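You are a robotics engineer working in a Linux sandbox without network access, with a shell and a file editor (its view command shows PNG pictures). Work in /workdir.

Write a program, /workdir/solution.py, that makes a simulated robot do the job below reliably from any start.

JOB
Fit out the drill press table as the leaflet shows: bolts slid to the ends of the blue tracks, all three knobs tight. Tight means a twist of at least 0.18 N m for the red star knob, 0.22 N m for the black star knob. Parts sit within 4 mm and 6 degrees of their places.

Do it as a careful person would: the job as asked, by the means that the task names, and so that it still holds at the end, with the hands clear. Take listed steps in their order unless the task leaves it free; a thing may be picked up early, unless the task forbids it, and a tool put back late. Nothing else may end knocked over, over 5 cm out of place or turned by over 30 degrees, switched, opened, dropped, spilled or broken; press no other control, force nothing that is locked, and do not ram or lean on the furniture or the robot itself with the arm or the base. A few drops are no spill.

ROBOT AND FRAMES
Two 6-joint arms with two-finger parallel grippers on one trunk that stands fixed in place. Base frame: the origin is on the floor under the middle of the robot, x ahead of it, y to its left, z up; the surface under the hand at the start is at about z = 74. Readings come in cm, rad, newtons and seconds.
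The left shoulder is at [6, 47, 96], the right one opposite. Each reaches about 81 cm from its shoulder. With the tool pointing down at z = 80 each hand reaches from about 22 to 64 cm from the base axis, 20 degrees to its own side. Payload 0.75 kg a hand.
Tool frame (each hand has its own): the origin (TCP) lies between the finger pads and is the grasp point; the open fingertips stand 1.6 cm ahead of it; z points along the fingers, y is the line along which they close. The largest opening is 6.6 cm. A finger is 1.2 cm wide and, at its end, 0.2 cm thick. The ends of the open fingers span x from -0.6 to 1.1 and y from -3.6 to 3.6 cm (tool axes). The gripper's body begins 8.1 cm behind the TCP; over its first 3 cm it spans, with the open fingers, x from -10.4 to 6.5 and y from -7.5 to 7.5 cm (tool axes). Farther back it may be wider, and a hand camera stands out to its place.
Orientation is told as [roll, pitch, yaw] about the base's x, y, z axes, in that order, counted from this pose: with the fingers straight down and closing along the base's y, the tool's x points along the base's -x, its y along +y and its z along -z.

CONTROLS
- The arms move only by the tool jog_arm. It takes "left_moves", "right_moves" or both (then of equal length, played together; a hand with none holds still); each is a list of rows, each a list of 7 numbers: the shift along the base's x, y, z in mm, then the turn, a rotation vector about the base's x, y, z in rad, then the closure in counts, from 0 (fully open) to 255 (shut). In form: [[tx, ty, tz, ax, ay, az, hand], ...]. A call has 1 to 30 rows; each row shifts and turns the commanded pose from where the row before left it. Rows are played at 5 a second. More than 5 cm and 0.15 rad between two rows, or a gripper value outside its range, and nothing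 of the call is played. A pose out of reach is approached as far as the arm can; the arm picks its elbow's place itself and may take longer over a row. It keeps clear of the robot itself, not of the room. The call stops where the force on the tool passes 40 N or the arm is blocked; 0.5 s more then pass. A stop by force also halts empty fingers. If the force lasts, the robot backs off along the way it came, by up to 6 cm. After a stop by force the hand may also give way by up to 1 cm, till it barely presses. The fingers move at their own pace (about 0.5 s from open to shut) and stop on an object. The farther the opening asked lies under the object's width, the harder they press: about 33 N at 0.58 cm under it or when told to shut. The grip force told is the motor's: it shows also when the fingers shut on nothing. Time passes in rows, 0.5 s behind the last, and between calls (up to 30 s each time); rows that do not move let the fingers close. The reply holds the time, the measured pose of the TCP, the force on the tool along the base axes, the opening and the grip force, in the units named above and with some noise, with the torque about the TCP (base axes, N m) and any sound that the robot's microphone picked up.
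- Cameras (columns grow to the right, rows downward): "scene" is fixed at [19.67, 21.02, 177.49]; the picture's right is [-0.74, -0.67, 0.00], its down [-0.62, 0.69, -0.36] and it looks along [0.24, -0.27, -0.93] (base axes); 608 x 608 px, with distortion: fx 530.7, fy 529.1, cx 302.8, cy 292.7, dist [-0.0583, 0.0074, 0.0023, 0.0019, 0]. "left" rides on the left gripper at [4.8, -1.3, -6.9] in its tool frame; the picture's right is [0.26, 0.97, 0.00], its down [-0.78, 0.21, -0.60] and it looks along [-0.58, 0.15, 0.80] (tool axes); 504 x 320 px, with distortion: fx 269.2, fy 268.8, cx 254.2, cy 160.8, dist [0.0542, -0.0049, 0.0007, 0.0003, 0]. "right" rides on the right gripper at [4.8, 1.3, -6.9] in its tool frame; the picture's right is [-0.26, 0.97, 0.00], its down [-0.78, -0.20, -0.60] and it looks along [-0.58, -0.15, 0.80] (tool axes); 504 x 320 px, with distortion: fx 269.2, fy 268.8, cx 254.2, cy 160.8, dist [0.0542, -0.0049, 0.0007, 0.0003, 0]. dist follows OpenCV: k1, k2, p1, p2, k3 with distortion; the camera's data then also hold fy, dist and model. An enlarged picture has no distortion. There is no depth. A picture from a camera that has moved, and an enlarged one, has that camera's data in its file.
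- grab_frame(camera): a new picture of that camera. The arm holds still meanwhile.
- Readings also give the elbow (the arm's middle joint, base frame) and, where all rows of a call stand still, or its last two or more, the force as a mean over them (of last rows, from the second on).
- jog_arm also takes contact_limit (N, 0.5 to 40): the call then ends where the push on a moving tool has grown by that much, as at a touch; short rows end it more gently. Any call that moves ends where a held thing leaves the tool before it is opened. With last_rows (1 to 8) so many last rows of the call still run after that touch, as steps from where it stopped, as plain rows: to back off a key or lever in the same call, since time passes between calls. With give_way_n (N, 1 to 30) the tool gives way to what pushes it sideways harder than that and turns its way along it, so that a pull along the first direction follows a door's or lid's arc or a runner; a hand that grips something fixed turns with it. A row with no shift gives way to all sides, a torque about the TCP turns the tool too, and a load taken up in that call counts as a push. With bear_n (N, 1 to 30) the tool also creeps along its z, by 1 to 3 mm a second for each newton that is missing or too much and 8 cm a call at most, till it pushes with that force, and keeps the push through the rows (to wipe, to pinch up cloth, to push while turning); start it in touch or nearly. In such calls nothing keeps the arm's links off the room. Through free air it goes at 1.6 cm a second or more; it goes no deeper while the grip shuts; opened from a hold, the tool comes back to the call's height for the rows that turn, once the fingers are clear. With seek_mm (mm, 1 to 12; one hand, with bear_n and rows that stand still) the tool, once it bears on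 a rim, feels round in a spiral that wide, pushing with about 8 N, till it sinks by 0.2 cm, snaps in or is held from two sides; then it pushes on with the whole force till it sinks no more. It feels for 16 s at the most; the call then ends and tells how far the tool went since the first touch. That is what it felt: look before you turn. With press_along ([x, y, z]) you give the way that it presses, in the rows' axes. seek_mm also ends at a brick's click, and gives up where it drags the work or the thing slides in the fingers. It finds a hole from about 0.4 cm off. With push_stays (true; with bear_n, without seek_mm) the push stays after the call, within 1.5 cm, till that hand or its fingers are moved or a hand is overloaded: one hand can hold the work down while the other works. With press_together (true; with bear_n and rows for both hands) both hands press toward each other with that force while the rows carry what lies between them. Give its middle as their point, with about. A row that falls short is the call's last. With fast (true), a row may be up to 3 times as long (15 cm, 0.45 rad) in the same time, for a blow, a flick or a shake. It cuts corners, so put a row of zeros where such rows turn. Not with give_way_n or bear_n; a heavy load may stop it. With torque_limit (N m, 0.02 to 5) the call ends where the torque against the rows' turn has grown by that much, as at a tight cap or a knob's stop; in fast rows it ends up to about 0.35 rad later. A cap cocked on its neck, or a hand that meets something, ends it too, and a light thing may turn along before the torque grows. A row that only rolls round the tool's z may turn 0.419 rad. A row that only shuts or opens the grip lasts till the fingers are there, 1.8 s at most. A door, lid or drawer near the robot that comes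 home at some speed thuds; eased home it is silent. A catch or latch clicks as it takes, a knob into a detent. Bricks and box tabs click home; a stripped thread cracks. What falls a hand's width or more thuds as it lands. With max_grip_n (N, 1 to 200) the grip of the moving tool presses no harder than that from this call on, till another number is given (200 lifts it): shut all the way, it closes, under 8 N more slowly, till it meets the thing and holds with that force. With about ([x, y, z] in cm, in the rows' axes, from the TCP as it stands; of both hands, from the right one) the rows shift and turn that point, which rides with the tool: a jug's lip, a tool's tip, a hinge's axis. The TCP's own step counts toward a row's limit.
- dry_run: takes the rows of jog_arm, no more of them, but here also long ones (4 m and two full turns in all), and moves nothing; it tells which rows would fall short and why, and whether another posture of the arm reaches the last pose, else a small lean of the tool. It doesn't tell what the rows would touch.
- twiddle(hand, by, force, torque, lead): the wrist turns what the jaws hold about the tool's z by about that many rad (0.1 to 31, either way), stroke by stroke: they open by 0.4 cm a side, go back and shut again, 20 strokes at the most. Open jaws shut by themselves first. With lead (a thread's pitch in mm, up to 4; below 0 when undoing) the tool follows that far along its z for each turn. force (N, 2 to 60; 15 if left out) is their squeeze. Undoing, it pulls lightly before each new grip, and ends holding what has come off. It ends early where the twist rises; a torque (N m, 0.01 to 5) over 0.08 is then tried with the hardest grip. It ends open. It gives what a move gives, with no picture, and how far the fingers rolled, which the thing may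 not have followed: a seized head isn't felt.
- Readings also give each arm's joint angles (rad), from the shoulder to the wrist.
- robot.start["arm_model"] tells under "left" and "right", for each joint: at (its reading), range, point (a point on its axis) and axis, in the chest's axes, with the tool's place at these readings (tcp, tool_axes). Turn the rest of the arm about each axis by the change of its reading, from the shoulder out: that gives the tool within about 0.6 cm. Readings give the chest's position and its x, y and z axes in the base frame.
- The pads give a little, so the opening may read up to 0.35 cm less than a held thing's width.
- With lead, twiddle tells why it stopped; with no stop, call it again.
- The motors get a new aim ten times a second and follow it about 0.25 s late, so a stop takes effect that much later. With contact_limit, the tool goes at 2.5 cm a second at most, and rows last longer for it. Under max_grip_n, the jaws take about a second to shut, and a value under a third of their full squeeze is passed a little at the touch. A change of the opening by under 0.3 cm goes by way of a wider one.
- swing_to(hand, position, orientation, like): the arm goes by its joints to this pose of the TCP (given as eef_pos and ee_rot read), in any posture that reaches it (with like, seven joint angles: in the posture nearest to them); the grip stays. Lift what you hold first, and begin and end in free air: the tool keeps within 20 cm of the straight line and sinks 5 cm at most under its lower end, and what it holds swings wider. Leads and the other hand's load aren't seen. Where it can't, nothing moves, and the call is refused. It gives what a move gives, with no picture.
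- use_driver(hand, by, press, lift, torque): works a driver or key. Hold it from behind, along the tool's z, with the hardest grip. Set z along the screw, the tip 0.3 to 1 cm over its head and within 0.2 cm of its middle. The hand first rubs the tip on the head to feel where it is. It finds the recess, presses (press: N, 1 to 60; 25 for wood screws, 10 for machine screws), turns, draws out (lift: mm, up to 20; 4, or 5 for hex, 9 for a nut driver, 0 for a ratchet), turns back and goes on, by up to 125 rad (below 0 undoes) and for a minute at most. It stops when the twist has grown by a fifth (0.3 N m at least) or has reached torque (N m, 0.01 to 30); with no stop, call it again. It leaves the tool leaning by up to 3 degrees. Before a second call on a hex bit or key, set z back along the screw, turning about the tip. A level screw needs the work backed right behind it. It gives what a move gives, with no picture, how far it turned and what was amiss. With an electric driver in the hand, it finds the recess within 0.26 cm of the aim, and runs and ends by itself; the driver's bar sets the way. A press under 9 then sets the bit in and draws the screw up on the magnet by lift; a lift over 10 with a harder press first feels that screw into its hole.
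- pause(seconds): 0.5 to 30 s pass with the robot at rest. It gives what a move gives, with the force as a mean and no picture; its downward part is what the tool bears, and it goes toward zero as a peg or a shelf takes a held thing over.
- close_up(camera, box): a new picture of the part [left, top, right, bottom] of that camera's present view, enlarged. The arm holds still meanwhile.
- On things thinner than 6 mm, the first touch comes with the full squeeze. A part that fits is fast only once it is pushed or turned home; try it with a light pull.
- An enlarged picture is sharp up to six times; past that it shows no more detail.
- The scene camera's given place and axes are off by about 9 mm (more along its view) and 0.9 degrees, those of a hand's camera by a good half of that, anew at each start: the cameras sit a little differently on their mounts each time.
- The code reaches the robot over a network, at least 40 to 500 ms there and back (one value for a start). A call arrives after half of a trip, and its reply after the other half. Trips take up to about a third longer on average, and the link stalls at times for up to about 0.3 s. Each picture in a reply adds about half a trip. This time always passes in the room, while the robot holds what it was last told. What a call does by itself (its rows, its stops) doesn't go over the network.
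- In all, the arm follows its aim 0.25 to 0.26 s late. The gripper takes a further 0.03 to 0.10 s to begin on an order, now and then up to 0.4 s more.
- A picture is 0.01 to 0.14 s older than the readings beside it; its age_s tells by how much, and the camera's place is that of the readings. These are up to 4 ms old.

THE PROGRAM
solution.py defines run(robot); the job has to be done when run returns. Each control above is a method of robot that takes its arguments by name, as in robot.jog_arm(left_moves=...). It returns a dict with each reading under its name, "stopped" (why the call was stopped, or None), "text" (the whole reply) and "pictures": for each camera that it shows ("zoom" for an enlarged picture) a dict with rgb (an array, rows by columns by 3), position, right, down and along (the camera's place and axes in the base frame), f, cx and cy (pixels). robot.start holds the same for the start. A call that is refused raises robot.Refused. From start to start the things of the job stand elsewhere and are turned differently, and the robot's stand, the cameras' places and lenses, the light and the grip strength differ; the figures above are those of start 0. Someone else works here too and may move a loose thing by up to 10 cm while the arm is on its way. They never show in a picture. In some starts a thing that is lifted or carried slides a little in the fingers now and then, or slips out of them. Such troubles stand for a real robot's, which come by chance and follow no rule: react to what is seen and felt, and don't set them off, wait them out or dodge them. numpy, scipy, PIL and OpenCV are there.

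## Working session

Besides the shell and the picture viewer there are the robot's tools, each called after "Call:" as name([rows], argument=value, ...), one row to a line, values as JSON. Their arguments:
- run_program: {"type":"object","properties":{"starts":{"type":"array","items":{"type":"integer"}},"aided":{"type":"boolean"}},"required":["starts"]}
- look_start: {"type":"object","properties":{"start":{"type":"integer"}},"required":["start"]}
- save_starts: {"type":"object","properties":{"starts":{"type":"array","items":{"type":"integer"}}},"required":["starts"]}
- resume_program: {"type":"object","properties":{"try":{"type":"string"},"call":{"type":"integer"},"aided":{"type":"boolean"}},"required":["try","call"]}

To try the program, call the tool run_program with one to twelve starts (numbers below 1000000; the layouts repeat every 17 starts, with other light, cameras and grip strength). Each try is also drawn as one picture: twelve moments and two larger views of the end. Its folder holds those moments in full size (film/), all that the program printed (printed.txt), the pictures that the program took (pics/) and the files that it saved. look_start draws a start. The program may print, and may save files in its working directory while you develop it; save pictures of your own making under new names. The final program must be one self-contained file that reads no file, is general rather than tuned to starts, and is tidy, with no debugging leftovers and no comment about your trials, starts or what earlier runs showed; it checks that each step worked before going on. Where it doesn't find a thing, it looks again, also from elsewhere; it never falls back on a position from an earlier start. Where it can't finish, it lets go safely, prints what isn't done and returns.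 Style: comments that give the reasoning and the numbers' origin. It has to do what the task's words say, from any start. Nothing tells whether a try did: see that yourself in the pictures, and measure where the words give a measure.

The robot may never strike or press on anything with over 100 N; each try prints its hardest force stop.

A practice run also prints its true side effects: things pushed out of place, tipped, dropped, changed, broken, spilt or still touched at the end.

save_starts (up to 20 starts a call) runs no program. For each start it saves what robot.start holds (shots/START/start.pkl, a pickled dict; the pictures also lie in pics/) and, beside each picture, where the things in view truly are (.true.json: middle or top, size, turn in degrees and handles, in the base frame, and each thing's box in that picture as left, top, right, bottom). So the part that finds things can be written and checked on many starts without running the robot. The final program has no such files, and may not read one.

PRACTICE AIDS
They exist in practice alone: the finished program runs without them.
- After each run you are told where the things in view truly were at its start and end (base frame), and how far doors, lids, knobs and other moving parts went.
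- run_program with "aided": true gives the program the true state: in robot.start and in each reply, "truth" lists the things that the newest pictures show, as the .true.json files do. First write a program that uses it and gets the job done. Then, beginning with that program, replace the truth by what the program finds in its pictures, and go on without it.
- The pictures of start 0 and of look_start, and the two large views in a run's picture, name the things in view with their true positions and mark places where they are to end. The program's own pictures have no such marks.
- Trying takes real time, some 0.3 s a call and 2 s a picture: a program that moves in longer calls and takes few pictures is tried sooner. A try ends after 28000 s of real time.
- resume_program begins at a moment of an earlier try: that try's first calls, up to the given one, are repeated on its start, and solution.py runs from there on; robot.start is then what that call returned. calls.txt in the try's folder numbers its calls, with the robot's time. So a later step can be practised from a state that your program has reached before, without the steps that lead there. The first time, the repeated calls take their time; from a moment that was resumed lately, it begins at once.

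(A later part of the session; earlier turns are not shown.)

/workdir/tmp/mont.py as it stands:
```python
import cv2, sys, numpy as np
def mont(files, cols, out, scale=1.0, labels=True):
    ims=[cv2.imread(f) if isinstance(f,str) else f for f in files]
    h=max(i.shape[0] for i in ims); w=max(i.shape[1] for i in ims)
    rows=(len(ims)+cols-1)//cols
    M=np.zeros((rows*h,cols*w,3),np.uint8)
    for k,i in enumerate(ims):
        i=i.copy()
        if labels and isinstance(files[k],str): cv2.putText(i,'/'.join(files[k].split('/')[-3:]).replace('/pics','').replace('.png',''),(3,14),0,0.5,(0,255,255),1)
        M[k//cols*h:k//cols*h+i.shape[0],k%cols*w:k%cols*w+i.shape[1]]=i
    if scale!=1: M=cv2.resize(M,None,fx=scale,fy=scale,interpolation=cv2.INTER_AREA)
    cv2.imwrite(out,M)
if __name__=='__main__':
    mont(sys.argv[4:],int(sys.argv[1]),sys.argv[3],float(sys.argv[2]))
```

```bash
cd /workdir; cat src/j_plan.py src/k_job.py src/dev.py build.sh
```

```text
# ---------------------------------------------------------------- planning

PLATFORM = 16.0  # the front edge of the robot's own platform, as the scene camera shows it
FOOTPRINT = rectangle(-14, 14, -9.5, 9.5)
# Before each track's mouth, a bolt and the fingers on it need a lane.
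LANES = [rectangle(x - 2.5, x + 2.5, TRACK_MOUTH - 4.5, TRACK_MOUTH) for x in (-TRACK_X, TRACK_X)]


def outside(points, box):
    """The level distance of points from a rectangle that lies along their axes."""
    return norm(np.maximum(0, np.maximum(box[0] - points[..., :2], points[..., :2] - box[2])))


class Planner(Handler):
    """Decides where the table goes, and where parts are set down on their way."""

    STRIDE = 1.5  # cm between the table's possible places

    def bench_room(self, points):
        """How far points lie inside the bench's edge."""
        return inset(points, apply(self.camera.pose(), self.outline))

    def seating(self, part, tables, margin=0.3):
        """The strain at a part's seat, for each pose of the table: by arm, pose, turn and grip."""
        seat = part.entrance or part.seat
        local = seat.on_table() @ shift(z=seat.entry)
        cost = self.holding(part, (tables @ local)[:, None] @ part.turns, seat.upright, margin)
        if part.entrance:  # a bolt goes 5 cm in with this grip, and better all the way
            inside, home = (self.holding(part, (tables @ X)[:, None] @ part.turns, False, margin)
                            for X in (local @ shift(y=5), part.seat.on_table()))
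            other = home.min((0, 2, 3), keepdims=True) + 1.0
            cost = np.maximum(np.maximum(cost, inside), np.minimum(home, other))
        return cost

    def effort(self, part, tables, margin=0.3):
        """The strain of fitting a part, for each pose of the table: at once, and by a detour."""
        seating = self.seating(part, tables, margin).min(2)
        picking = self.holding(part, part.pose())
        return ((seating + picking[:, None]).min((0, 2)),
                seating.min((0, 2)) + min(picking.min(), 9) + part.detour)

    def spots(self, part, reserved):
        """Poses at which a part can be set down, on the bench or on the table's front strip."""
        table, radius = self.table.pose(), part.shape.radius
        local = grid(np.arange(-70, 70, 2.0), np.arange(-70.8, 70, 2.0)).reshape(-1, 3)
        on_table = outside(local, FOOTPRINT) == 0
        local[on_table, 2] = TABLE_TOP
        places = apply(table, local)
        near = (self.bench_room(places) > 2) & (places[:, 0] < 60) & (abs(places[:, 1]) < 55)
        foot = part.shape.top[::len(part.shape.top) // 40] * (1, 1, 0)
        points, found = np.r_[self.obstacles(part), reserved], []
        trees = [cKDTree(points[points[:, 2] > BENCH + z, :2]) for z in (0, TABLE_TOP + 0.2)]
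        for yaw in np.arange(0, 6.2, np.pi / 6):
            feet = local[:, None] + apply(level(0, 0, 0, yaw), foot)
            strip = outside(feet, rectangle(-8.3, 8.3, -9.0, -4.6)).max(1) == 0
            for tree, fit in zip(trees, (near & ~on_table, strip)):
                room = apply(table, feet[fit])
                free = ((tree.query(room[..., :2])[0].min(1) > 3.5 - 0.1 * radius)
                        & (on_table[fit] | (self.bench_room(room).min(1) > 2)))
                found += list(spread_over(table @ level(0, 0, 0, yaw),
                                          places[fit][free] - table[:3, 3]))
        return np.array(found).reshape(-1, 4, 4)

    def detours(self, part, way):
        """Spots clear of the table's way, and the strain of going by each to the part's seat."""
        ground = np.concatenate([grid(*(np.linspace(*box[[0, 2], i], 15) for i in (0, 1)))
                                 for box in (FOOTPRINT, *LANES)]).reshape(-1, 3)
        table = self.table.pose()
        spots = self.spots(part, (apply(table, ground + UP) + way[:, None]).reshape(-1, 3))
        if way.any():  # on the table, it would be where the hand has to pull
            spots = spots[spots[:, 2, 3] < BENCH + 1]
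        seating = self.seating(part, spread_over(table, way[-1:])).min(2)
        holding = self.holding(part, spots, margin=1.0)
        onward = np.minimum((holding + seating).min((0, 2)), holding.min((0, 2)) + 6)
        far = norm(spots[:, :2, 3] - part.pose()[:2, 3])
        return spots, holding + (onward + 0.005 * far)[:, None]

    def route(self):
        """The best way to slide the table, as level shifts, and the parts that lie in that way."""
        T, stride = self.table.pose(), self.STRIDE
        cells = grid(np.arange(-19, 8), np.arange(-26, 27))
        shifts, here = stride * cells, (19, 26)
        moved = norm(shifts) > 0

        def distance(thing, boxes):
            points = apply(inv(T), apply(thing.pose(), thing.shape.top))
            points = points[thing.shape.top[:, 2] < 6]
            return np.array([np.min([outside(points - s @ T[:3, :3], box) for box in boxes])
                             for s in shifts.reshape(-1, 3)]).reshape(moved.shape)

        # What a place costs. One that is still to be reached needs 1 cm more of room.
        corners = apply(T, np.c_[FOOTPRINT, np.zeros(4)])
        over = np.maximum(0, -self.bench_room(corners + shifts[:, :, None]).min(-1))
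        cost = np.where(over < 4.5 - moved, 0.4 * over, np.inf) + 0.7 * moved
        lanes = apply(T, np.c_[np.concatenate(LANES), np.zeros(8)])
        cost += 0.5 * np.maximum(0, PLATFORM + 5 - lanes[:, 0].min() - shifts[..., 0])
        things = [t for t in self.things if t.known and t.parent is None and t is not self.table]
        prices = np.array([t.detour if isinstance(t, Part) else 1e3 for t in things])
        room = np.array([distance(t, [FOOTPRINT]) for t in things])
        wanted = np.minimum(np.where(prices < 1e3, 3.0, 2.0), room[:, here[0], here[1]] - 0.3)
        touched = room < wanted[:, None, None]
        blocking = np.array([distance(t, LANES) <= 0.7 * moved for t in things])
        cost[(touched | blocking)[prices == 1e3].any(0)] = np.inf
        possible = np.isfinite(cost)
        for part in self.parts:
            for fresh, margin in ((possible & moved, 1.2), (possible & ~moved, 0.4)):
                cost[fresh] += np.minimum(*self.effort(part, spread_over(T, shifts[fresh]), margin))
            possible = np.isfinite(cost)

        # What the way there costs: straight, or with one corner.
        pulling = self.holding(self.table, spread_over(T, shifts.reshape(-1, 3)))
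        gripped = np.isfinite(pulling.min((0, 2))).reshape(moved.shape)
        best, result = 1e3, None
        for i, j in np.argwhere(possible):
            end = shifts[i, j]
            for via in (end / 2, *(axis * (end @ axis) for axis in (*np.eye(3)[:2], *T.T[:2, :3]))):
                length = norm(via) + norm(end - via)
                way = np.r_[np.linspace(0 * via, via, int(norm(via)) + 2),
                            np.linspace(via, end, int(norm(end - via)) + 2)[1:]]
                at = tuple(np.clip(np.rint(way[:, :2] / stride).astype(int) + here, 0,
                                   np.array(moved.shape) - 1).T)
                hit = touched[:, at[0], at[1]].any(1) | blocking[:, i, j]
                total = cost[i, j] + prices @ hit + 0.03 * length
                if total < best and (not length or gripped[at].all() and over[at].max() < 4.5):
                    best, result = total, (way, [t for t, h in zip(things, hit) if h])
        if result is None:
            raise Failed("there is no place for the table where the hands reach all its seats")
        self.plan_cost = best
        return result


# ---------------------------------------------------------------- the job

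class Job(Planner):
    """The leaflet's steps."""

    def __init__(self, robot):
        super().__init__(robot)
        add, around = self.add, range(0, 360, 15)
        # The table is gripped by the strip between its pocket and its front edge.
        strip = POCKET_Y - POCKET_WIDTH / 2 - TRACK_MOUTH
        self.table = add(Part, "table", TABLE, strip, (0, TRACK_MOUTH + strip / 2, 2.0), 0.45,
                         (0, 180))
        self.board = add(Thing, "hardware board", BOARD)
        self.fence = add(Part, "fence", FENCE, 4.0, (0, 0, 2.6), 1.0, (0, 180), detour=2.0)
        self.insert = add(Part, "insert", INSERT, 5.6, (0, 0, 1.1), 0.4, (0, 90, 180, 270))
        self.block = add(Part, "stop block", STOP_BLOCK, 3.6, (0, 0, 3.35), 0.45, (90, 270))
        # A knob is held in two opposite hollows, on the axis that the wrist turns about.
        self.knobs = [add(Part, name, shape, width, (0, 0, 1.55), 0.8, range(0, 360, 60), side=0)
                      for name, shape, width in [("black knob", BLACK_KNOB, 3.55)] * 2
                      + [("red knob", RED_KNOB, 2.65)]]
        self.bolts = [add(Part, "bolt", BOLT, 0.79, (0, 0, 4.6), 0.8, around, opening=2.8,
                          detour=3.0) for _ in range(2)]
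        # A washer overhangs its rib on two sides; there the fingers get past it.
        self.washers = [add(Part, "washer", WASHER, 2.4, (0, 0, WASHER_TOP / 2), 0.3,
                            (60, 90, 120, 240, 270, 300), opening=3.8, detour=3.0)
                        for _ in range(2)]
        self.leaflet = add(Thing, "leaflet", LEAFLET)
        self.parts = [*self.bolts, self.insert, self.fence, *self.washers, *self.knobs[:2],
                      self.block, self.knobs[2]]
        for parts, places, z in ((self.bolts, BOLT_PLACES, BOLT_SEAT),
                                 (self.washers, WASHER_PLACES, RIB_TOP)):
            for part, x in zip(parts, places):
                part.put(shift(x, 0, z), part.resting(0.1) * (1, 1, 1, 1, 1, 0.5), self.board)

    def assign_seats(self):
        """Of two like parts, the one that lies farther left goes to the track farther left."""
        def leftward(parts):
            return sorted(parts, key=lambda part: part.pose()[1, 3])

        table, fence = self.table, self.fence
        tracks = np.array([-TRACK_X, TRACK_X]) * (1 if table.pose()[1, 0] > 0 else -1)
        fence_top = TABLE_TOP + FENCE_TOP - CHANNEL_FLOOR  # above a bolt's foot
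        free = BOLT_LENGTH - fence_top  # of a bolt, above the fence
        for x, bolt, washer, knob in zip(tracks, leftward(self.bolts), leftward(self.washers),
                                         leftward(self.knobs[:2])):
            bolt.seat = Seat(table, shift(x, FENCE_Y, CHANNEL_FLOOR))
            bolt.entrance = Seat(table, shift(x, TRACK_MOUTH - HEAD_LENGTH / 2 - 0.3,
                                              (CHANNEL_FLOOR + CHANNEL_ROOF - HEAD_HEIGHT) / 2))
            washer.seat = Seat(bolt, shift(z=fence_top), free, free - 0.5)
            knob.seat = Seat(bolt, shift(z=fence_top + WASHER_TOP), free - WASHER_TOP,
                             free - WASHER_TOP - 0.1, upright=True)
        self.insert.seat = Seat(table, shift(0, POCKET_Y, POCKET_FLOOR), 1.4, 0.85)
        fence.seat = Seat(table, shift(0, FENCE_Y, TABLE_TOP), FENCE_TOP + free)
        self.block.seat = Seat(fence, shift(STUD_X, 0, FENCE_TOP - BLOCK_ROOF), BLOCK_ROOF, 0.3)
        block_top = FENCE_TOP + BLOCK_TOP - BLOCK_ROOF
        self.knobs[2].seat = Seat(fence, shift(STUD_X, 0, block_top), STUD_TOP - block_top,
                                  STUD_TOP - block_top - 0.1, upright=True)

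    # ---- getting ready

    def survey(self):
        """Find everything. Seeing the same things from the hands calibrates the arms."""
        for arm in self.arms:
            self.park(arm)
        for arm in self.arms:
            if not any(self.calibrate(arm) for _ in range(3)):
                raise Failed(f"the {arm.side} camera does not show its fingers")
        self.find([self.leaflet], needed=False)
        self.find([self.table, self.board, self.fence, self.insert, self.block, *self.knobs])
        for arm in self.arms:
            own = min((self.fence, self.board),
                      key=lambda thing: norm(thing.pose()[:3, 3] - arm.chain.shoulder))
            for thing in (self.table, own):
                picture = self.visit(arm, thing)
                for other in self.things:
                    if other.known and not other.parent and other not in (thing, self.leaflet):
                        self.fit(picture, other, 0.65)
        self.assign_seats()

    def place_table(self):
        """Slide the table to where the hands reach its seats, after clearing the way."""
        for _ in range(8):
            way, blocking = self.route()
            if not blocking and not way.any():
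                return
            for part in blocking:
                self.set_aside(part, *self.detours(part, way))
            if not blocking:
                self.pull(way)
        raise Failed("the table does not get to its place")

    def pull(self, way):
        table = self.table
        places = spread_over(table.pose(), way)
        worst = np.maximum.accumulate(self.holding(table, places), 1)
        arm, last = self.fetch(table, places, worst - 0.3 * np.arange(len(way))[:, None])
        if norm(step_of(inv(places[0]) @ table.pose())[:3]) < 1.5:
            start = arm.pose()
            arm.follow([arm.joints_for(shift(*s) @ start) for s in way[:last + 1]], 1.5)
            arm.settle(shift(*way[last]) @ start, tolerance=0.3, tries=2)
        T = table.pose()
        self.let_go(arm, Seat(None, level(*T[:2, 3], BENCH, yaw_of(T))), table.resting(0.7))
        self.visit(arm, table)

    def set_aside(self, part, spots, costs):
        """Set a part down on the best of these spots."""
        table = self.table.pose()
        arm, k = self.fetch(part, shift(z=0.6) @ spots, costs)
        seat = (Seat(self.table, inv(table) @ spots[k]) if spots[k, 2, 3] > BENCH + 1
                else Seat(None, spots[k]))
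        self.lower(arm, seat)
        self.let_go(arm, seat, part.resting(0.25))
        self.spot(arm, self.close_look(arm, part), part)

    def bring(self, part):
        """Get a part into a hand that can take it to its seat, if need be by a detour."""
        seat = part.entrance or part.seat
        for detours_made in range(3):
            targets = seat.pose(z=seat.entry + 0.5) @ part.turns
            seating = self.seating(part, self.table.pose()[None])[:, 0]
            direct = self.choose(part, targets, seating)[3] - part.detour - 2 * detours_made
            if direct < 0:
                break
            spots, costs = self.detours(part, np.zeros((1, 3)))
            if direct <= self.choose(part, shift(z=0.6) @ spots, costs)[3]:
                break
            self.set_aside(part, spots, costs)
        return self.fetch(part, targets, seating)[0]

    # ---- the steps

    def feed(self, bolt):
        """Bring a bolt's head into the mouth of its track, where it has 1 mm of play up and down."""
        arm, seat = self.bring(bolt), bolt.entrance
        facing = self.aim(arm, seat, 0)

        def goal(forward, up):
            return seat.pose(0, forward, up) @ facing @ inv(bolt.local())

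        self.travel(arm, arm.drawn_in(goal(-1.0, 4)))
        self.watch(arm, seat, 1.0)
        arm.follow(arm.line(goal(-1.0, 0.3)), 1.5)
        for up in (0, 0, 0.12, -0.12, 0.24, -0.24):
            arm.follow(arm.line(goal(-0.4, up)), 0.7)
            self.watch(arm, seat, 0.2, 8)
            arm.settle(goal(0, up), bolt.local()[:3, 3], (0.08, 0.08, 0.04))
            arm.follow(arm.line(goal(1.2, up), pitch=0.3), 0.3)
            self.watch(arm, seat, 0.3, 8)
            if seat.miss(bolt)[1] > 0.95:  # too high, the head's nose gets 0.7 cm this way
                return self.slide(arm, goal(1.2, up))
        raise Failed("the bolt does not go into its track")

    def slide(self, arm, start):
        """Slide the held bolt towards the end of its track, as far as this grip reaches."""
        bolt, along = arm.held, self.table.pose()[:3, 1]
        left = -bolt.seat.miss(bolt)[1] + 0.2  # a little more, to be sure that it is home
        poses = spread_over(start, np.outer(np.linspace(0, left, int(left) + 2), along))
        poses = poses[np.cumprod(np.isfinite(arm.chain.strain(poses, -0.4))) > 0]
        for leg in np.array_split(poses, len(poses) // 5 + 1):
            if not arm.follow([arm.joints_for(T) for T in leg], 1.0):
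                break
            arm.settle(leg[-1], tolerance=0.12, tries=2)
        short = min(bolt.seat.miss(bolt)[1], 0)
        self.let_go(arm, Seat(self.table, bolt.seat.local @ shift(y=short)),
                    SEATED * (0.5, 3, 1, 3, 3, 3))
        return self.inspect(arm, bolt, bolt.seat) and bolt.seat.miss(bolt)[1] > -0.13

    def fit_bolt(self, bolt):
        home = self.feed(bolt)
        for _ in range(4):
            if home:
                return
            way = spread_over(bolt.pose(), np.outer(
                np.linspace(0, -bolt.seat.miss(bolt)[1], 8), self.table.pose()[:3, 1]))
            worst = np.maximum.accumulate(self.holding(bolt, way), 1)
            arm = self.fetch(bolt, way, worst - 0.5 * np.arange(8)[:, None])[0]
            home = self.slide(arm, shift(z=0.05) @ arm.pose())
        if not home:
            raise Failed("the bolt does not slide to the end of its track")

    def fit_plain(self, part):
        arm = self.bring(part)
        self.lower(arm, part.seat)
        self.let_go(arm, part.seat)
        if not self.inspect(arm, part, part.seat):
            raise Failed(f"the {part.name} does not sit in its place")

    def fit_knob(self, knob):
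        arm = self.bring(knob)
        self.lower(arm, knob.seat)
        red = knob.shape is RED_KNOB
        for _ in range(5):
            arm.note(self.robot.twiddle(hand=arm.side, by=12.0, force=15, torque=0.3,
                                        lead=1.0 if red else 1.25))
            arm.picture()
        self.let_go(arm, knob.seat, SEATED * (1, 1, 1, 1, 1, 20))
        if not self.inspect(arm, knob, knob.seat):
            raise Failed(f"the {knob.name} does not sit in its place")

    def do(self):
        self.survey()
        self.place_table()
        for part in self.parts:
            (self.fit_bolt if part.entrance else
             self.fit_knob if part.seat.upright else self.fit_plain)(part)
        for arm in self.arms:
            self.park(arm)


def run(robot):
    Job(robot).do()
# ================================================================ development only
import ctypes, os, pickle, sys, threading, time, traceback
np.set_printoptions(precision=2, suppress=True, linewidth=200)
LIMIT = 2400; TRUTH = {}
class Dev:
    n = 0; log = []; truth = {}; pics = 0; t0 = 0; t = 0; k = 0
    def __init__(s, robot):
        s.r = robot; s.start = robot.start; s.Refused = robot.Refused; s.keep('start', {}, robot.start)
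    def keep(s, name, kw, r):
        d = {k: v for k, v in r.items() if k not in ('pictures', 'text')}
        if r.get('stopped') or name not in ('jog_arm', 'grab_frame', 'close_up', 'start', 'swing_to'):
            print('   #%d %s %s' % (Dev.n, name, ' | '.join(l for l in r['text'].split('\n') if not l.startswith(('left_', 'right_', 'chest', 't:')) and 'joints allow' not in l)))
        else:
            for l in r['text'].split('\n'):
                if 'sound' in l or 'heard' in l: print('   #%d %s' % (Dev.n, l))
        Dev.t = r.get('t', Dev.t); Dev.log.append((name, kw, d))
        if r.get('truth'):
            Dev.truth = r['truth']
            for t in r['truth']: TRUTH[t['name'], tuple(t['centre'])] = t
    def __getattr__(s, name):
        def call(**kw):
            if time.time() - Dev.t0 > LIMIT: raise KeyboardInterrupt('watchdog')
            Dev.n += 1; Dev.pics += name in ('grab_frame', 'close_up')
            r = getattr(s.r, name)(**kw); s.keep(name, kw, r); return r
        return call
def say(*a): print('[%d t%.0f r%.0f]' % (Dev.n, Dev.t, time.time() - Dev.t0), *a, flush=True)
def true_of(name):
    return [(t['centre'], t['yaw'], t['tilt']) for t in Dev.truth if name in t['name']]
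def overlay(picture, thing, others, label):
    back = inv(picture.camera.pose())
    scene = [(t.shape, back @ t.pose(), t.pose()[2, :3]) for t in {thing, *others} if t.known]
    e = Edges(picture, thing.shape, back @ thing.pose(), scene)
    if not hasattr(picture, 'vis'):
        picture.vis = np.ascontiguousarray(np.clip(picture.rgb[..., ::-1], 0, 255).astype(np.uint8)); Dev.k += 1; picture.tag = '%04d_%d' % (Dev.n, Dev.k % 10); picture.line = 0
    if len(e.points):
        e.scan(3); off, ok = e.pick(np.zeros(len(e.points)), 1.5)
        for q, o in zip(e.pixels, ok): cv2.circle(picture.vis, tuple(np.rint(q * 16).astype(int).tolist()), 14, (0, 255, 0) if o else (255, 0, 255), -1, cv2.LINE_AA, 4)
    picture.line += 1
    cv2.putText(picture.vis, label, (3, picture.vis.shape[0] + 8 - 13 * picture.line), 0, 0.42, (0, 255, 255), 1)
    cv2.imwrite('o%s.jpg' % picture.tag, picture.vis, [1, 88])
_align = align
def align(picture, thing, others, *a, **k):
    r = _align(picture, thing, others, *a, **k)
    if r is not None and not os.environ.get('MOCK'): overlay(picture, thing, others, '%s %.2f' % (thing.name, r))
    return r
def truth_for(thing):
    key = {'table': 'press table', 'black knob': 'black', 'red knob': 'red star', 'fence': 'cherry fence'}.get(thing.name, thing.name)
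    c = apply(thing.pose(), thing.shape.high[2] / 2 * UP); ts = [t for t in Dev.truth if key in t['name']]
    return min(ts, key=lambda t: norm(c - t['centre'])) if ts else None
def versus(job, part):
    """Belief and truth of a part in the table's axes."""
    T = inv(job.table.pose()) @ part.pose(); c = apply(T, part.shape.high[2] / 2 * UP)
    s = '%s bel %s y%.0f t%.1f' % (part.name, c, np.degrees(yaw_of(T)), np.degrees(np.arccos(min(1, T[2, 2]))))
    a, b = truth_for(part), truth_for(job.table)
    if a and b:
        B = level(*b['centre'][:2], BENCH, yaw_of(job.table.pose()) + np.clip(wrap(np.radians(b['yaw']) - yaw_of(job.table.pose())), -1, 1) * (abs(wrap(np.radians(b['yaw']) - yaw_of(job.table.pose()))) > .02))
        s += ' | true-bel %s y%.0f tilt %s' % (apply(inv(B), a['centre']) - c, np.degrees(wrap(np.radians(a['yaw'] - b['yaw']) - yaw_of(T), part.shape.period)), a['tilt'])
    return s
def trace(cls, name, after=None, before=None):
    f = getattr(cls, name)
    def g(self, *a, **k):
        if before: say(name, before(self, *a, **k))
        r = f(self, *a, **k)
        if after: say(name, after(self, r, *a, **k))
        return r
    setattr(cls, name, g)
def errs(j):
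    out = []
    for t in j.things:
        if not t.known or t.parent: continue
        key = {'table': 'press table', 'black knob': 'black', 'red knob': 'red star', 'fence': 'cherry fence'}.get(t.name, t.name)
        ts = [x for x in TRUTH.values() if key in x['name']]; P = t.pose()
        if ts and t.name != 'leaflet':
            x = min(ts, key=lambda x: norm(P[:2, 3] - x['centre'][:2])); out.append('%s %.1f/%.0f' % (t.name[:3], norm(P[:2, 3] - x['centre'][:2]), np.degrees(wrap(yaw_of(P) - np.radians(x['yaw']), t.shape.period))))
    return ' '.join(out) + ' leaf %s' % j.leaflet.known + ' off ' + ' '.join(str(np.rint(j.belief.x[a.offsets] * 1e3).astype(int)) for a in j.arms)
trace(Job, 'survey', lambda j, r: errs(j))
trace(Job, 'route', lambda j, r: '%s %s cost %.1f' % (r[0][-1], [t.name for t in r[1]], j.plan_cost))
trace(Job, 'grasp', lambda j, r, arm, part, grip: '%s %s %s gap %.2f lean %.0f miss %s' % (arm.side, part.name, r, arm.gap, np.degrees(np.arccos(-arm.pose()[2, 2])), arm.miss(part.pose() @ grip, part.pad)[:3]))
trace(Job, 'watch', lambda j, r, arm, seat, *a: 'miss %s %s hand %s F %s %s' % (seat.miss(arm.held)[:3], np.degrees(seat.miss(arm.held)[3:]).round(), apply(arm.held.local(), arm.held.middle) - arm.held.pad, np.round(arm.reply[arm.side + '_force']), versus(j, arm.held).split('|')[-1]))
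trace(Job, 'inspect', lambda j, r, arm, part, seat: '%s %s %s' % (r, seat.miss(part)[:3], versus(j, part)))
trace(Job, 'set_aside', lambda j, r, part, *a: versus(j, part))
trace(Job, 'pull', lambda j, r, way: errs(j))
def guarded(main):
    def run(robot):
        Dev.t0 = time.time(); me = threading.get_ident(); done = threading.Event()
        def dog():
            last = -1
            while not done.wait(120):
                if Dev.n == last or time.time() - Dev.t0 > LIMIT + 60:
                    print('WATCHDOG', flush=True)
                    ctypes.pythonapi.PyThreadState_SetAsyncExc(ctypes.c_ulong(me), ctypes.py_object(KeyboardInterrupt))
                    if not done.wait(60): os._exit(3)
                last = Dev.n
        threading.Thread(target=dog, daemon=True).start()
        try: main(Dev(robot))
        except BaseException: print(traceback.format_exc()[-1500:])
        finally:
            done.set(); say('end; pictures', Dev.pics, 'cpu %.0f' % time.process_time()); pickle.dump(Dev.log, open('log.pkl', 'wb'))
    return run
#!/bin/bash
# ./build.sh            final program
# ./build.sh dev [main] development build (log, overlays, watchdog), optionally with another run()
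cd /workdir
cat src/[a-z]_*.py > solution.py
if [ "$1" = dev ]; then cat src/dev.py $2 >> solution.py; echo 'run = guarded(run)' >> solution.py; fi
cat src/[a-z]_*.py > tmp/lib.py
python3 -m py_compile solution.py
```

```bash
cd /workdir; ./build.sh dev; cd tmp/w; timeout 300 python3 ../mockrun.py 7 2>&1 | tail -5
```

```text
   #336 twiddle 
   #338 twiddle 
   #340 twiddle 
[345 t499 r33] inspect True [0. 0. 0.] red knob bel [2.5  6.24 8.28] y0 t0.0 | true-bel [ 15.63 -18.92  -7.18] y-0 tilt 0
[347 t508 r33] end; pictures 103 cpu 34
```

Call:
run_program(starts=[7,9,1,5], aided=true)

```text
start 7: the program ran to its end; ended at 28 s after 17 calls; force stops 0; side effects: none; picture: runs/009_start7/film.png
truly, at the start (base frame, cm): drill press table middle [53.5, 0.0, 75.2], turned -91.0 degrees; square insert middle [56.0, 41.4, 74.7], turned 128.0 degrees; cherry fence middle [46.3, 20.2, 76.8], turned -170.0 degrees; stop block middle [63.9, 32.2, 75.9], turned 177.0 degrees; track bolt middle [54.0, -21.5, 77.2], turned -72.0 degrees; wide washer middle [57.1, -31.0, 76.3], turned -72.0 degrees; track bolt middle [55.5, -26.2, 77.2], turned -72.0 degrees; wide washer middle [58.6, -35.7, 76.3], turned -72.0 degrees; red star knob middle [40.5, -17.9, 75.1], turned -91.0 degrees; black star knob middle [42.1, -35.0, 75.1], turned -133.0 degrees; black star knob middle [30.6, -30.0, 75.1], turned 142.0 degrees; hardware board middle [56.3, -28.6, 75.1], turned -72.0 degrees
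truly, at the end (base frame, cm): drill press table middle [53.5, 0.0, 75.2], turned -91.0 degrees; square insert middle [56.0, 41.4, 74.7], turned 128.0 degrees; cherry fence middle [46.3, 20.2, 76.8], turned -170.0 degrees; stop block middle [63.9, 32.2, 75.9], turned 177.0 degrees; track bolt middle [54.0, -21.5, 77.2], turned -72.0 degrees; wide washer middle [57.1, -31.0, 76.3], turned -72.0 degrees; track bolt middle [55.5, -26.2, 77.2], turned -72.0 degrees; wide washer middle [58.6, -35.7, 76.3], turned -72.0 degrees; red star knob middle [40.5, -17.9, 75.1], turned -91.0 degrees; black star knob middle [42.1, -35.0, 75.1], turned -133.0 degrees; black star knob middle [30.6, -30.0, 75.1], turned 142.0 degrees; oak tool handle middle [49.5, -85.6, 80.5], turned -90.0 degrees; maple tool handle middle [49.5, -91.2, 80.5], turned -90.0 degrees; ebony tool handle middle [49.5, -96.8, 80.5], turned -90.0 degrees
Traceback (most recent call last):
  File "solution.py", line 1920, in run
    try: main(Dev(robot))
         ~~~~^^^^^^^^^^^^
  File "solution.py", line 1825, in run
    Job(robot).do()
    ~~~~~~~~~~~~~^^
  File "solution.py", line 1815, in do
    self.survey()
    ~~~~~~~~~~~^^
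  File "solution.py", line 1888, in g
    r = f(self, *a, **k)
  File "solution.py", line 1681, in survey
    raise Failed(f"the {arm.side} camera does not show its fingers")
<run_path>.Failed: the left camera does not show its fingers

[17 t28 r27] end; pictures 6 cpu 9

start 9: the program ran to its end; ended at 333 s after 147 calls; force stops 0; side effects: dt bolt0 is still touched; picture: runs/009_start9/film.png
truly, at the start (base frame, cm): drill press table middle [45.0, 3.9, 75.2], turned 58.0 degrees; square insert middle [32.8, 25.8, 74.7], turned 72.0 degrees; cherry fence middle [53.4, 27.5, 76.8], turned -5.0 degrees; stop block middle [55.0, 41.9, 75.9], turned 5.0 degrees; track bolt middle [55.9, -18.5, 77.2], turned -91.0 degrees; wide washer middle [55.6, -28.5, 76.3], turned -91.0 degrees; track bolt middle [55.8, -23.5, 77.2], turned -91.0 degrees; wide washer middle [55.5, -33.5, 76.3], turned -91.0 degrees; red star knob middle [39.0, -27.3, 75.1], turned -67.0 degrees; black star knob middle [45.9, -29.6, 75.1], turned -5.0 degrees; black star knob middle [44.3, -39.9, 75.1], turned 148.0 degrees; hardware board middle [55.7, -26.0, 75.1], turned -91.0 degrees
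truly, at the end (base frame, cm): drill press table middle [37.6, -6.7, 75.2], turned 58.0 degrees; square insert middle [32.8, 25.8, 74.7], turned 72.0 degrees; cherry fence middle [53.4, 27.5, 76.8], turned -5.0 degrees; stop block middle [55.0, 41.9, 75.9], turned 5.0 degrees; track bolt middle [51.9, -4.3, 77.4], turned -124.0 degrees; wide washer middle [55.6, -28.5, 76.3], turned -91.0 degrees; track bolt middle [55.7, -23.5, 77.2], turned -91.0 degrees; wide washer middle [55.5, -33.5, 76.3], turned -91.0 degrees; red star knob middle [39.0, -27.3, 75.1], turned -67.0 degrees; black star knob middle [45.9, -29.6, 75.1], turned -5.0 degrees; black star knob middle [44.3, -39.9, 75.1], turned 148.0 degrees; hardware board middle [55.7, -26.0, 75.1], turned -91.0 degrees; fence leaflet middle [76.5, -8.0, 87.3], turned -80.0 degrees
[5. 4. 5.]  true-bel [ 0.36 -0.28 -0.56] y-4 tilt 0
[80 t234 r232] watch miss [-0.1  -0.37 -0.4 ] [-0. -0. -1.] hand [ 0.46  0.18 -0.81] F [24. 22. -5.]  true-bel [ 0.33 -0.34 -0.58] y-3 tilt 3
[92 t250 r243] watch miss [0.2  0.59 0.04] [-0. -1. -1.] hand [ 0.48  0.21 -0.89] F [22. 19. -6.]  true-bel [ 0.4  -0.38 -0.61] y-2 tilt 2
[94 t253 r247] watch miss [-0.13 -0.4  -0.26] [-0. -0. -0.] hand [ 0.52  0.21 -0.91] F [-22. -21.   2.]  true-bel [ 0.41 -0.4  -0.62] y-2 tilt 3
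[97 t259 r252] watch miss [0.17 0.61 0.05] [-0. -1. -1.] hand [ 0.56  0.23 -0.97] F [16. 12. -7.]  true-bel [ 0.44 -0.4  -0.62] y-2 tilt 3
[99 t262 r255] watch miss [-0.14 -0.3  -0.43] [ 0.  0. -0.] hand [ 0.54  0.22 -0.92] F [-23. -21.   1.]  true-bel [ 0.35 -0.39 -0.65] y-2 tilt 4
[111 t278 r268] watch miss [-0.01  0.62  0.37] [-0.  0. -0.] hand [ 0.54  0.22 -0.96] F [26. 24. -6.]  true-bel [ 0.44 -0.37 -0.64] y-2 tilt 3
[113 t281 r271] watch miss [-0.19 -0.37 -0.34] [-0. -0. -0.] hand [ 0.54  0.22 -0.91] F [-22. -22.   2.]  true-bel [ 0.41 -0.35 -0.63] y-2 tilt 4
[125 t299 r284] watch miss [-0.18  0.6  -0.28] [-0.  0. -0.] hand [ 0.55  0.22 -0.95] F [27. 23. -5.]  true-bel [ 0.42 -0.46 -0.69] y-2 tilt 4
[127 t302 r287] watch miss [-0.11 -0.35 -0.1 ] [ 0.  0. -0.] hand [ 0.53  0.22 -0.94] F [-23. -22.   1.]  true-bel [ 0.47 -0.39 -0.67] y-2 tilt 4
[139 t320 r299] watch miss [-0.11  0.6   0.04] [-0.  0. -0.] hand [ 0.52  0.22 -0.93] F [26. 23. -6.]  true-bel [ 0.45 -0.41 -0.61] y-2 tilt 3
[141 t323 r302] watch miss [ 0.01 -0.53 -0.58] [ 0.  0. -0.] hand [ 0.49  0.22 -0.92] F [-24. -21.   2.]  true-bel [ 0.43 -0.37 -0.7 ] y-2 tilt 3
[147 t332 r309] watch miss [-0.17  0.62 -0.29] [-0. -0. -1.] hand [ 0.56  0.23 -0.97] F [26. 23. -5.]  true-bel [ 0.4  -0.41 -0.69] y-1 tilt 3
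Traceback (most recent call last):
  File "solution.py", line 1920, in run
    try: main(Dev(robot))
         ~~~~^^^^^^^^^^^^
  File "solution.py", line 1825, in run
    Job(robot).do()
    ~~~~~~~~~~~~~^^
  File "solution.py", line 1818, in do
    (self.fit_bolt if part.entrance else
    ~~~~~~~~~~~~~~~~~~~~~~~~~~~~~~~~~~~~
  File "solution.py", line 1783, in fit_bolt
    home = self.feed(bolt)
  File "solution.py", line 1765, in feed
    raise Failed("the bolt does not go into its track")
<run_path>.Failed: the bolt does not go into its track

[147 t332 r309] end; pictures 39 cpu 118

start 1: the program ran to its end; ended at 42 s after 17 calls; force stops 0; side effects: none; picture: runs/009_start1/film.png
truly, at the start (base frame, cm): drill press table middle [45.1, 10.4, 75.2], turned 169.0 degrees; square insert middle [53.1, 28.5, 74.7], turned 107.0 degrees; cherry fence middle [38.7, 37.9, 76.8], turned -86.0 degrees; stop block middle [54.7, 37.3, 75.9], turned 148.0 degrees; track bolt middle [48.4, -19.2, 77.2], turned -88.0 degrees; wide washer middle [48.8, -29.2, 76.3], turned -88.0 degrees; track bolt middle [48.6, -24.2, 77.2], turned -88.0 degrees; wide washer middle [48.9, -34.2, 76.3], turned -88.0 degrees; red star knob middle [61.7, -34.3, 75.1], turned 94.0 degrees; black star knob middle [29.5, -15.7, 75.1], turned -152.0 degrees; black star knob middle [37.6, -17.5, 75.1], turned -134.0 degrees; hardware board middle [48.7, -26.7, 75.1], turned -88.0 degrees
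truly, at the end (base frame, cm): drill press table middle [45.1, 10.4, 75.2], turned 169.0 degrees; square insert middle [53.1, 28.5, 74.7], turned 107.0 degrees; cherry fence middle [38.7, 37.9, 76.8], turned -86.0 degrees; stop block middle [54.7, 37.3, 75.9], turned 148.0 degrees; track bolt middle [48.4, -19.2, 77.2], turned -88.0 degrees; wide washer middle [48.8, -29.2, 76.3], turned -88.0 degrees; track bolt middle [48.6, -24.2, 77.2], turned -88.0 degrees; wide washer middle [48.9, -34.2, 76.3], turned -88.0 degrees; red star knob middle [61.7, -34.3, 75.1], turned 94.0 degrees; black star knob middle [29.5, -15.7, 75.1], turned -152.0 degrees; black star knob middle [37.6, -17.5, 75.1], turned -134.0 degrees; oak tool handle middle [49.5, -85.6, 80.5], turned -90.0 degrees; maple tool handle middle [49.5, -91.2, 80.5], turned -90.0 degrees
Traceback (most recent call last):
  File "solution.py", line 1920, in run
    try: main(Dev(robot))
         ~~~~^^^^^^^^^^^^
  File "solution.py", line 1825, in run
    Job(robot).do()
    ~~~~~~~~~~~~~^^
  File "solution.py", line 1815, in do
    self.survey()
    ~~~~~~~~~~~^^
  File "solution.py", line 1888, in g
    r = f(self, *a, **k)
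  File "solution.py", line 1681, in survey
    raise Failed(f"the {arm.side} camera does not show its fingers")
<run_path>.Failed: the left camera does not show its fingers

[17 t42 r49] end; pictures 6 cpu 22

start 5: the program ran to its end; ended at 296 s after 150 calls; force stops 1, the hardest at 40 N; side effects: none; picture: runs/009_start5/film.png
truly, at the start (base frame, cm): drill press table middle [55.0, -4.1, 75.2], turned -94.0 degrees; square insert middle [50.4, 34.4, 74.7], turned -140.0 degrees; cherry fence middle [41.4, 18.0, 76.8], turned -8.0 degrees; stop block middle [60.4, 21.7, 75.9], turned -163.0 degrees; track bolt middle [46.6, -23.3, 77.2], turned -90.0 degrees; wide washer middle [46.7, -33.3, 76.3], turned -90.0 degrees; track bolt middle [46.7, -28.3, 77.2], turned -90.0 degrees; wide washer middle [46.7, -38.3, 76.3], turned -90.0 degrees; red star knob middle [36.0, -9.6, 75.1], turned -38.0 degrees; black star knob middle [38.1, -40.7, 75.1], turned 111.0 degrees; black star knob middle [44.9, -44.6, 75.1], turned 6.0 degrees; hardware board middle [46.7, -30.8, 75.1], turned -90.0 degrees
truly, at the end (base frame, cm): drill press table middle [36.1, -3.3, 75.2], turned -95.0 degrees; square insert middle [50.4, 34.4, 74.7], turned -140.0 degrees; cherry fence middle [41.4, 18.0, 76.8], turned -8.0 degrees; stop block middle [60.4, 21.7, 75.9], turned -163.0 degrees; track bolt middle [43.1, 5.7, 78.3], turned -95.0 degrees; wide washer middle [46.7, -33.3, 76.3], turned -90.0 degrees; track bolt middle [46.7, -28.3, 77.2], turned -90.0 degrees; wide washer middle [46.7, -38.3, 76.3], turned -90.0 degrees; red star knob middle [38.8, -23.3, 75.1], turned -34.0 degrees; black star knob middle [38.1, -40.7, 75.1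], turned 111.0 degrees; black star knob middle [44.9, -44.6, 75.1], turned 6.0 degrees; fence leaflet middle [78.8, -3.9, 87.3], turned -91.0 degrees; hardware board middle [46.7, -30.8, 75.1], turned -90.0 degrees; oak tool handle middle [49.5, -90.6, 80.5], turned -90.0 degrees
3] y-0 tilt 2
[67 t141 r145] set_aside red knob bel [ 20.05 -14.87   1.1 ] y120 t0.0 | true-bel [ 0.29  0.13 -0.  ] y0 tilt 0
[67 t141 r153] route [-19.5   1.5   0. ] [] cost 7.1
[81 t170 r167] grasp right table True gap 5.44 lean 10 miss [-0.01 -0.03 -0.03]
[89 t185 r177] pull tab 0.0/-0 har 0.3/-0 fen 0.2/-0 ins 0.4/-0 sto 0.3/-0 bla 0.3/-22 bla 0.3/-0 red 0.1/-1 leaf True off [  1  -1  -5   5 -18  11] [ -2   3  -1 -21  18  16]
[89 t185 r181] route [0. 0. 0.] [] cost 5.3
[103 t211 r196] grasp right bolt True gap 0.63 lean 18 miss [-0.07  0.04  0.03]
[105 t217 r203] watch miss [ 0.39 -1.25  3.57] [-0. -0.  1.] hand [ 0.04 -0.   -0.  ] F [2. 3. 6.]  true-bel [ 0.01 -0.04 -0.05] y-1 tilt 1
[108 t223 r208] watch miss [-0.04 -0.46 -0.24] [-0. -0. -1.] hand [ 0.01 -0.01  0.03] F [ -7. -18.   3.]  true-bel [ 0.07 -0.07 -0.04] y1 tilt 1
[116 t233 r215] watch miss [-0.1   0.35 -0.47] [-0.  1.  0.] hand [ 0.07 -0.    0.21] F [-12. -18.   1.]  true-bel [ 0.13 -0.09  0.2 ] y1 tilt 2
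[118 t236 r219] watch miss [-0.12 -0.7   0.17] [-1. -1.  0.] hand [-0.02 -0.01  0.07] F [ 4.  8. -8.]  true-bel [ 0.14 -0.07  0.06] y1 tilt 2
[128 t248 r229] watch miss [ 0.02  1.06 -0.14] [-0. -0.  0.] hand [-0.03 -0.01  0.07] F [ -5. -14.   2.]  true-bel [ 0.08 -0.08  0.07] y1 tilt 0
[140 t268 r245] inspect False [-0.36  0.12  0.18] bolt bel [-9.6   6.25  4.44] y2 t5.8 | true-bel [-0.03 -0.14 -0.14] y-2 tilt 0
Traceback (most recent call last):
  File "solution.py", line 1920, in run
    try: main(Dev(robot))
         ~~~~^^^^^^^^^^^^
  File "solution.py", line 1825, in run
    Job(robot).do()
    ~~~~~~~~~~~~~^^
  File "solution.py", line 1818, in do
    (self.fit_bolt if part.entrance else
    ~~~~~~~~~~~~~~~~~~~~~~~~~~~~~~~~~~~~
  File "solution.py", line 1790, in fit_bolt
    arm = self.fetch(bolt, way, worst - 0.5 * np.arange(8)[:, None])[0]
          ~~~~~~~~~~^^^^^^^^^^^^^^^^^^^^^^^^^^^^^^^^^^^^^^^^^^^^^^^^
  File "solution.py", line 1364, in fetch
    if self.grasp(arm, part, grip):
       ~~~~~~~~~~^^^^^^^^^^^^^^^^^
  File "solution.py", line 1888, in g
    r = f(self, *a, **k)
  File "solution.py", line 1374, in grasp
    self.spot(arm, arm.picture(), part)
    ~~~~~~~~~^^^^^^^^^^^^^^^^^^^^^^^^^^
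  File "solution.py", line 1207, in spot
    raise Lost(loose)
<run_path>.Lost: the bolt is not where it was

[150 t290 r265] end; pictures 48 cpu 88
```

```bash
cd /workdir; ls runs/009_start7 runs/009_start7/* | head -50; python3 tmp/mont.py 3 1.0 tmp/a.png $(ls runs/009_start7/o*.jpg | head -3) $(ls runs/009_start1/o*.jpg | head -3); cut -c1-220 runs/009_start9/printed.txt | head -20; cut -c1-220 runs/009_start5/printed.txt | head -12
```

```text
runs/009_start7/calls.txt
runs/009_start7/film.png
runs/009_start7/log.pkl
runs/009_start7/o0004_1.jpg
runs/009_start7/o0006_2.jpg
runs/009_start7/o0009_3.jpg
runs/009_start7/o0011_4.jpg
runs/009_start7/o0014_5.jpg
runs/009_start7/o0016_6.jpg
runs/009_start7/printed.txt
runs/009_start7/solution.py

runs/009_start7:
calls.txt
film
film.png
log.pkl
o0004_1.jpg
o0006_2.jpg
o0009_3.jpg
o0011_4.jpg
o0014_5.jpg
o0016_6.jpg
pics
printed.txt
solution.py

runs/009_start7/film:
00_0s.png
01_0s.png
02_5s.png
03_5s.png
04_12s.png
05_12s.png
06_19s.png
07_19s.png
08_26s.png
09_26s.png
10_28s.png
11_28s.png

runs/009_start7/pics:
000_left.json
000_left.png
000_right.json
000_right.png
000_scene.json
000_scene.png
005_left.json
005_left.png
[38 t150 r172] survey tab 0.6/0 har 0.6/-0 fen 0.6/0 ins 0.7/0 sto 0.5/0 bla 0.6/-1 bla 0.6/-1 red 0.7/-1 leaf True off [ -2   4  -6   1 -33   5] [-18   5 -14  34  10 -32]
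[38 t150 r177] route [ -7.5 -10.5   0. ] [] cost 4.8
[53 t180 r191] grasp right table True gap 5.44 lean 25 miss [ 0.   -0.02 -0.08]
[59 t193 r200] pull tab 0.3/-1 har 0.3/-1 fen 0.4/0 ins 0.5/0 sto 0.5/0 bla 0.6/-1 bla 0.6/-1 red 0.7/-1 leaf True off [  1   3  -3   0 -34   4] [-13  -3   5  36   1 -22]
[59 t193 r204] route [0. 0. 0.] [] cost 3.4
[75 t225 r223] grasp right bolt True gap 0.61 lean 18 miss [-0.04 -0.03  0.04]
[77 t229 r228] watch miss [-0.38 -0.8   4.39] [-2. -1.  3.] hand [ 0.37  0.17 -0.78] F [5. 4. 5.]  true-bel [ 0.36 -0.28 -0.56] y-4 tilt 0
[80 t234 r232] watch miss [-0.1  -0.37 -0.4 ] [-0. -0. -1.] hand [ 0.46  0.18 -0.81] F [24. 22. -5.]  true-bel [ 0.33 -0.34 -0.58] y-3 tilt 3
[92 t250 r243] watch miss [0.2  0.59 0.04] [-0. -1. -1.] hand [ 0.48  0.21 -0.89] F [22. 19. -6.]  true-bel [ 0.4  -0.38 -0.61] y-2 tilt 2
[94 t253 r247] watch miss [-0.13 -0.4  -0.26] [-0. -0. -0.] hand [ 0.52  0.21 -0.91] F [-22. -21.   2.]  true-bel [ 0.41 -0.4  -0.62] y-2 tilt 3
[97 t259 r252] watch miss [0.17 0.61 0.05] [-0. -1. -1.] hand [ 0.56  0.23 -0.97] F [16. 12. -7.]  true-bel [ 0.44 -0.4  -0.62] y-2 tilt 3
[99 t262 r255] watch miss [-0.14 -0.3  -0.43] [ 0.  0. -0.] hand [ 0.54  0.22 -0.92] F [-23. -21.   1.]  true-bel [ 0.35 -0.39 -0.65] y-2 tilt 4
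[111 t278 r268] watch miss [-0.01  0.62  0.37] [-0.  0. -0.] hand [ 0.54  0.22 -0.96] F [26. 24. -6.]  true-bel [ 0.44 -0.37 -0.64] y-2 tilt 3
[113 t281 r271] watch miss [-0.19 -0.37 -0.34] [-0. -0. -0.] hand [ 0.54  0.22 -0.91] F [-22. -22.   2.]  true-bel [ 0.41 -0.35 -0.63] y-2 tilt 4
[125 t299 r284] watch miss [-0.18  0.6  -0.28] [-0.  0. -0.] hand [ 0.55  0.22 -0.95] F [27. 23. -5.]  true-bel [ 0.42 -0.46 -0.69] y-2 tilt 4
[127 t302 r287] watch miss [-0.11 -0.35 -0.1 ] [ 0.  0. -0.] hand [ 0.53  0.22 -0.94] F [-23. -22.   1.]  true-bel [ 0.47 -0.39 -0.67] y-2 tilt 4
[139 t320 r299] watch miss [-0.11  0.6   0.04] [-0.  0. -0.] hand [ 0.52  0.22 -0.93] F [26. 23. -6.]  true-bel [ 0.45 -0.41 -0.61] y-2 tilt 3
[141 t323 r302] watch miss [ 0.01 -0.53 -0.58] [ 0.  0. -0.] hand [ 0.49  0.22 -0.92] F [-24. -21.   2.]  true-bel [ 0.43 -0.37 -0.7 ] y-2 tilt 3
[147 t332 r309] watch miss [-0.17  0.62 -0.29] [-0. -0. -1.] hand [ 0.56  0.23 -0.97] F [26. 23. -5.]  true-bel [ 0.4  -0.41 -0.69] y-1 tilt 3
Traceback (most recent call last):
[43 t95 r106] survey tab 0.3/-0 har 0.3/0 fen 0.1/-0 ins 0.3/-0 sto 0.3/-0 bla 0.4/-22 bla 0.4/-0 red 0.5/14 leaf True off [  2  -2  -1   7 -19  13] [ -3   2   0 -19  16  13]
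[43 t95 r112] route [-19.5   1.5   0. ] ['red knob'] cost 8.0
[53 t120 r127] grasp right red knob True gap 2.65 lean 0 miss [-0.09 -0.07 -0.01]
[55 t124 r131] watch miss [-0.21  0.    3.78] [ 2.  3. -1.] hand [ 0.13 -0.01 -0.08] F [-0.  0.  5.]  true-bel [0.29 0.26 0.02] y-0 tilt 1
[57 t127 r134] watch miss [0.03 0.04 0.59] [-0. -0. -1.] hand [ 0.11 -0.02 -0.06] F [2. 1. 6.]  true-bel [0.35 0.24 0.01] y-0 tilt 3
[63 t134 r140] watch miss [-0.08  0.02 -0.03] [-0.  0.  0.] hand [ 0.11 -0.02 -0.06] F [2. 2. 8.]  true-bel [0.28 0.21 0.03] y-0 tilt 2
[67 t141 r145] set_aside red knob bel [ 20.05 -14.87   1.1 ] y120 t0.0 | true-bel [ 0.29  0.13 -0.  ] y0 tilt 0
[67 t141 r153] route [-19.5   1.5   0. ] [] cost 7.1
[81 t170 r167] grasp right table True gap 5.44 lean 10 miss [-0.01 -0.03 -0.03]
[89 t185 r177] pull tab 0.0/-0 har 0.3/-0 fen 0.2/-0 ins 0.4/-0 sto 0.3/-0 bla 0.3/-22 bla 0.3/-0 red 0.1/-1 leaf True off [  1  -1  -5   5 -18  11] [ -2   3  -1 -21  18  16]
[89 t185 r181] route [0. 0. 0.] [] cost 5.3
```

View /workdir/tmp/a.png

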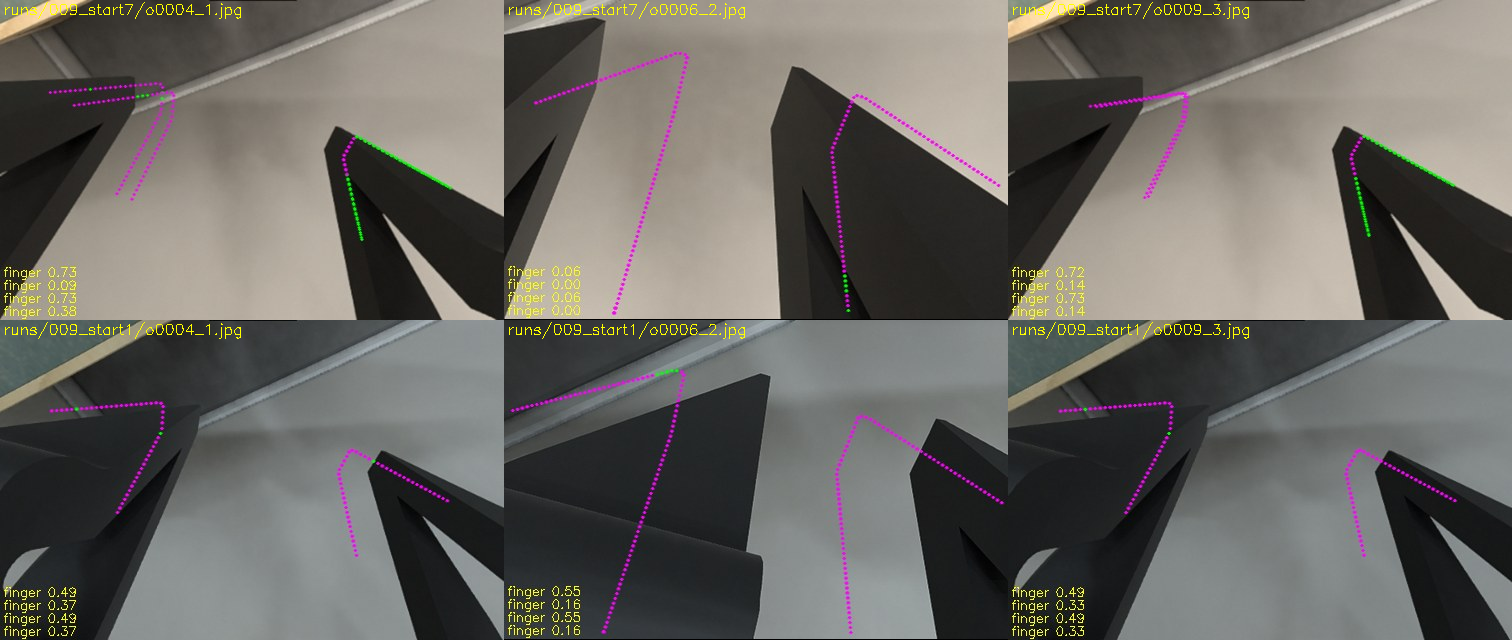

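```bash
cd /workdir; ls runs/009_start9/o*.jpg | tr '\n' ' ' | sed 's/runs.009_start9.//g'; echo; ls runs/009_start5/o*.jpg | tr '\n' ' '| sed 's/runs.009_start5.//g'; python3 tmp/mont.py 3 1.2 tmp/a.png $(ls runs/009_start9/o*.jpg | awk -F'o0' '$2+0>=60 && $2+0<=97' | head -9)
```

```text
o0004_1.jpg o0006_2.jpg o0009_3.jpg o0011_4.jpg o0013_5.jpg o0014_6.jpg o0015_7.jpg o0016_8.jpg o0017_9.jpg o0018_0.jpg o0019_1.jpg o0020_2.jpg o0021_3.jpg o0022_4.jpg o0024_5.jpg o0026_6.jpg o0028_7.jpg o0030_8.jpg o0032_9.jpg o0036_0.jpg o0038_1.jpg o0041_2.jpg o0043_3.jpg o0059_4.jpg o0062_5.jpg o0064_6.jpg o0077_7.jpg o0080_8.jpg o0092_9.jpg o0094_0.jpg o0097_1.jpg o0099_2.jpg o0111_3.jpg o0113_4.jpg o0125_5.jpg o0127_6.jpg o0139_7.jpg o0141_8.jpg o0147_9.jpg 
o0004_1.jpg o0006_2.jpg o0009_3.jpg o0011_4.jpg o0013_5.jpg o0014_6.jpg o0015_7.jpg o0016_8.jpg o0017_9.jpg o0018_0.jpg o0019_1.jpg o0020_2.jpg o0021_3.jpg o0022_4.jpg o0023_5.jpg o0026_6.jpg o0027_7.jpg o0028_8.jpg o0029_9.jpg o0032_0.jpg o0034_1.jpg o0037_2.jpg o0041_3.jpg o0043_4.jpg o0046_5.jpg o0048_6.jpg o0055_7.jpg o0057_8.jpg o0063_9.jpg o0067_0.jpg o0070_1.jpg o0072_2.jpg o0089_3.jpg o0092_4.jpg o0094_5.jpg o0105_6.jpg o0108_7.jpg o0116_8.jpg o0118_9.jpg o0128_0.jpg o0140_1.jpg o0146_2.jpg o0147_3.jpg o0148_4.jpg o0149_5.jpg o0150_6.jpg 
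```

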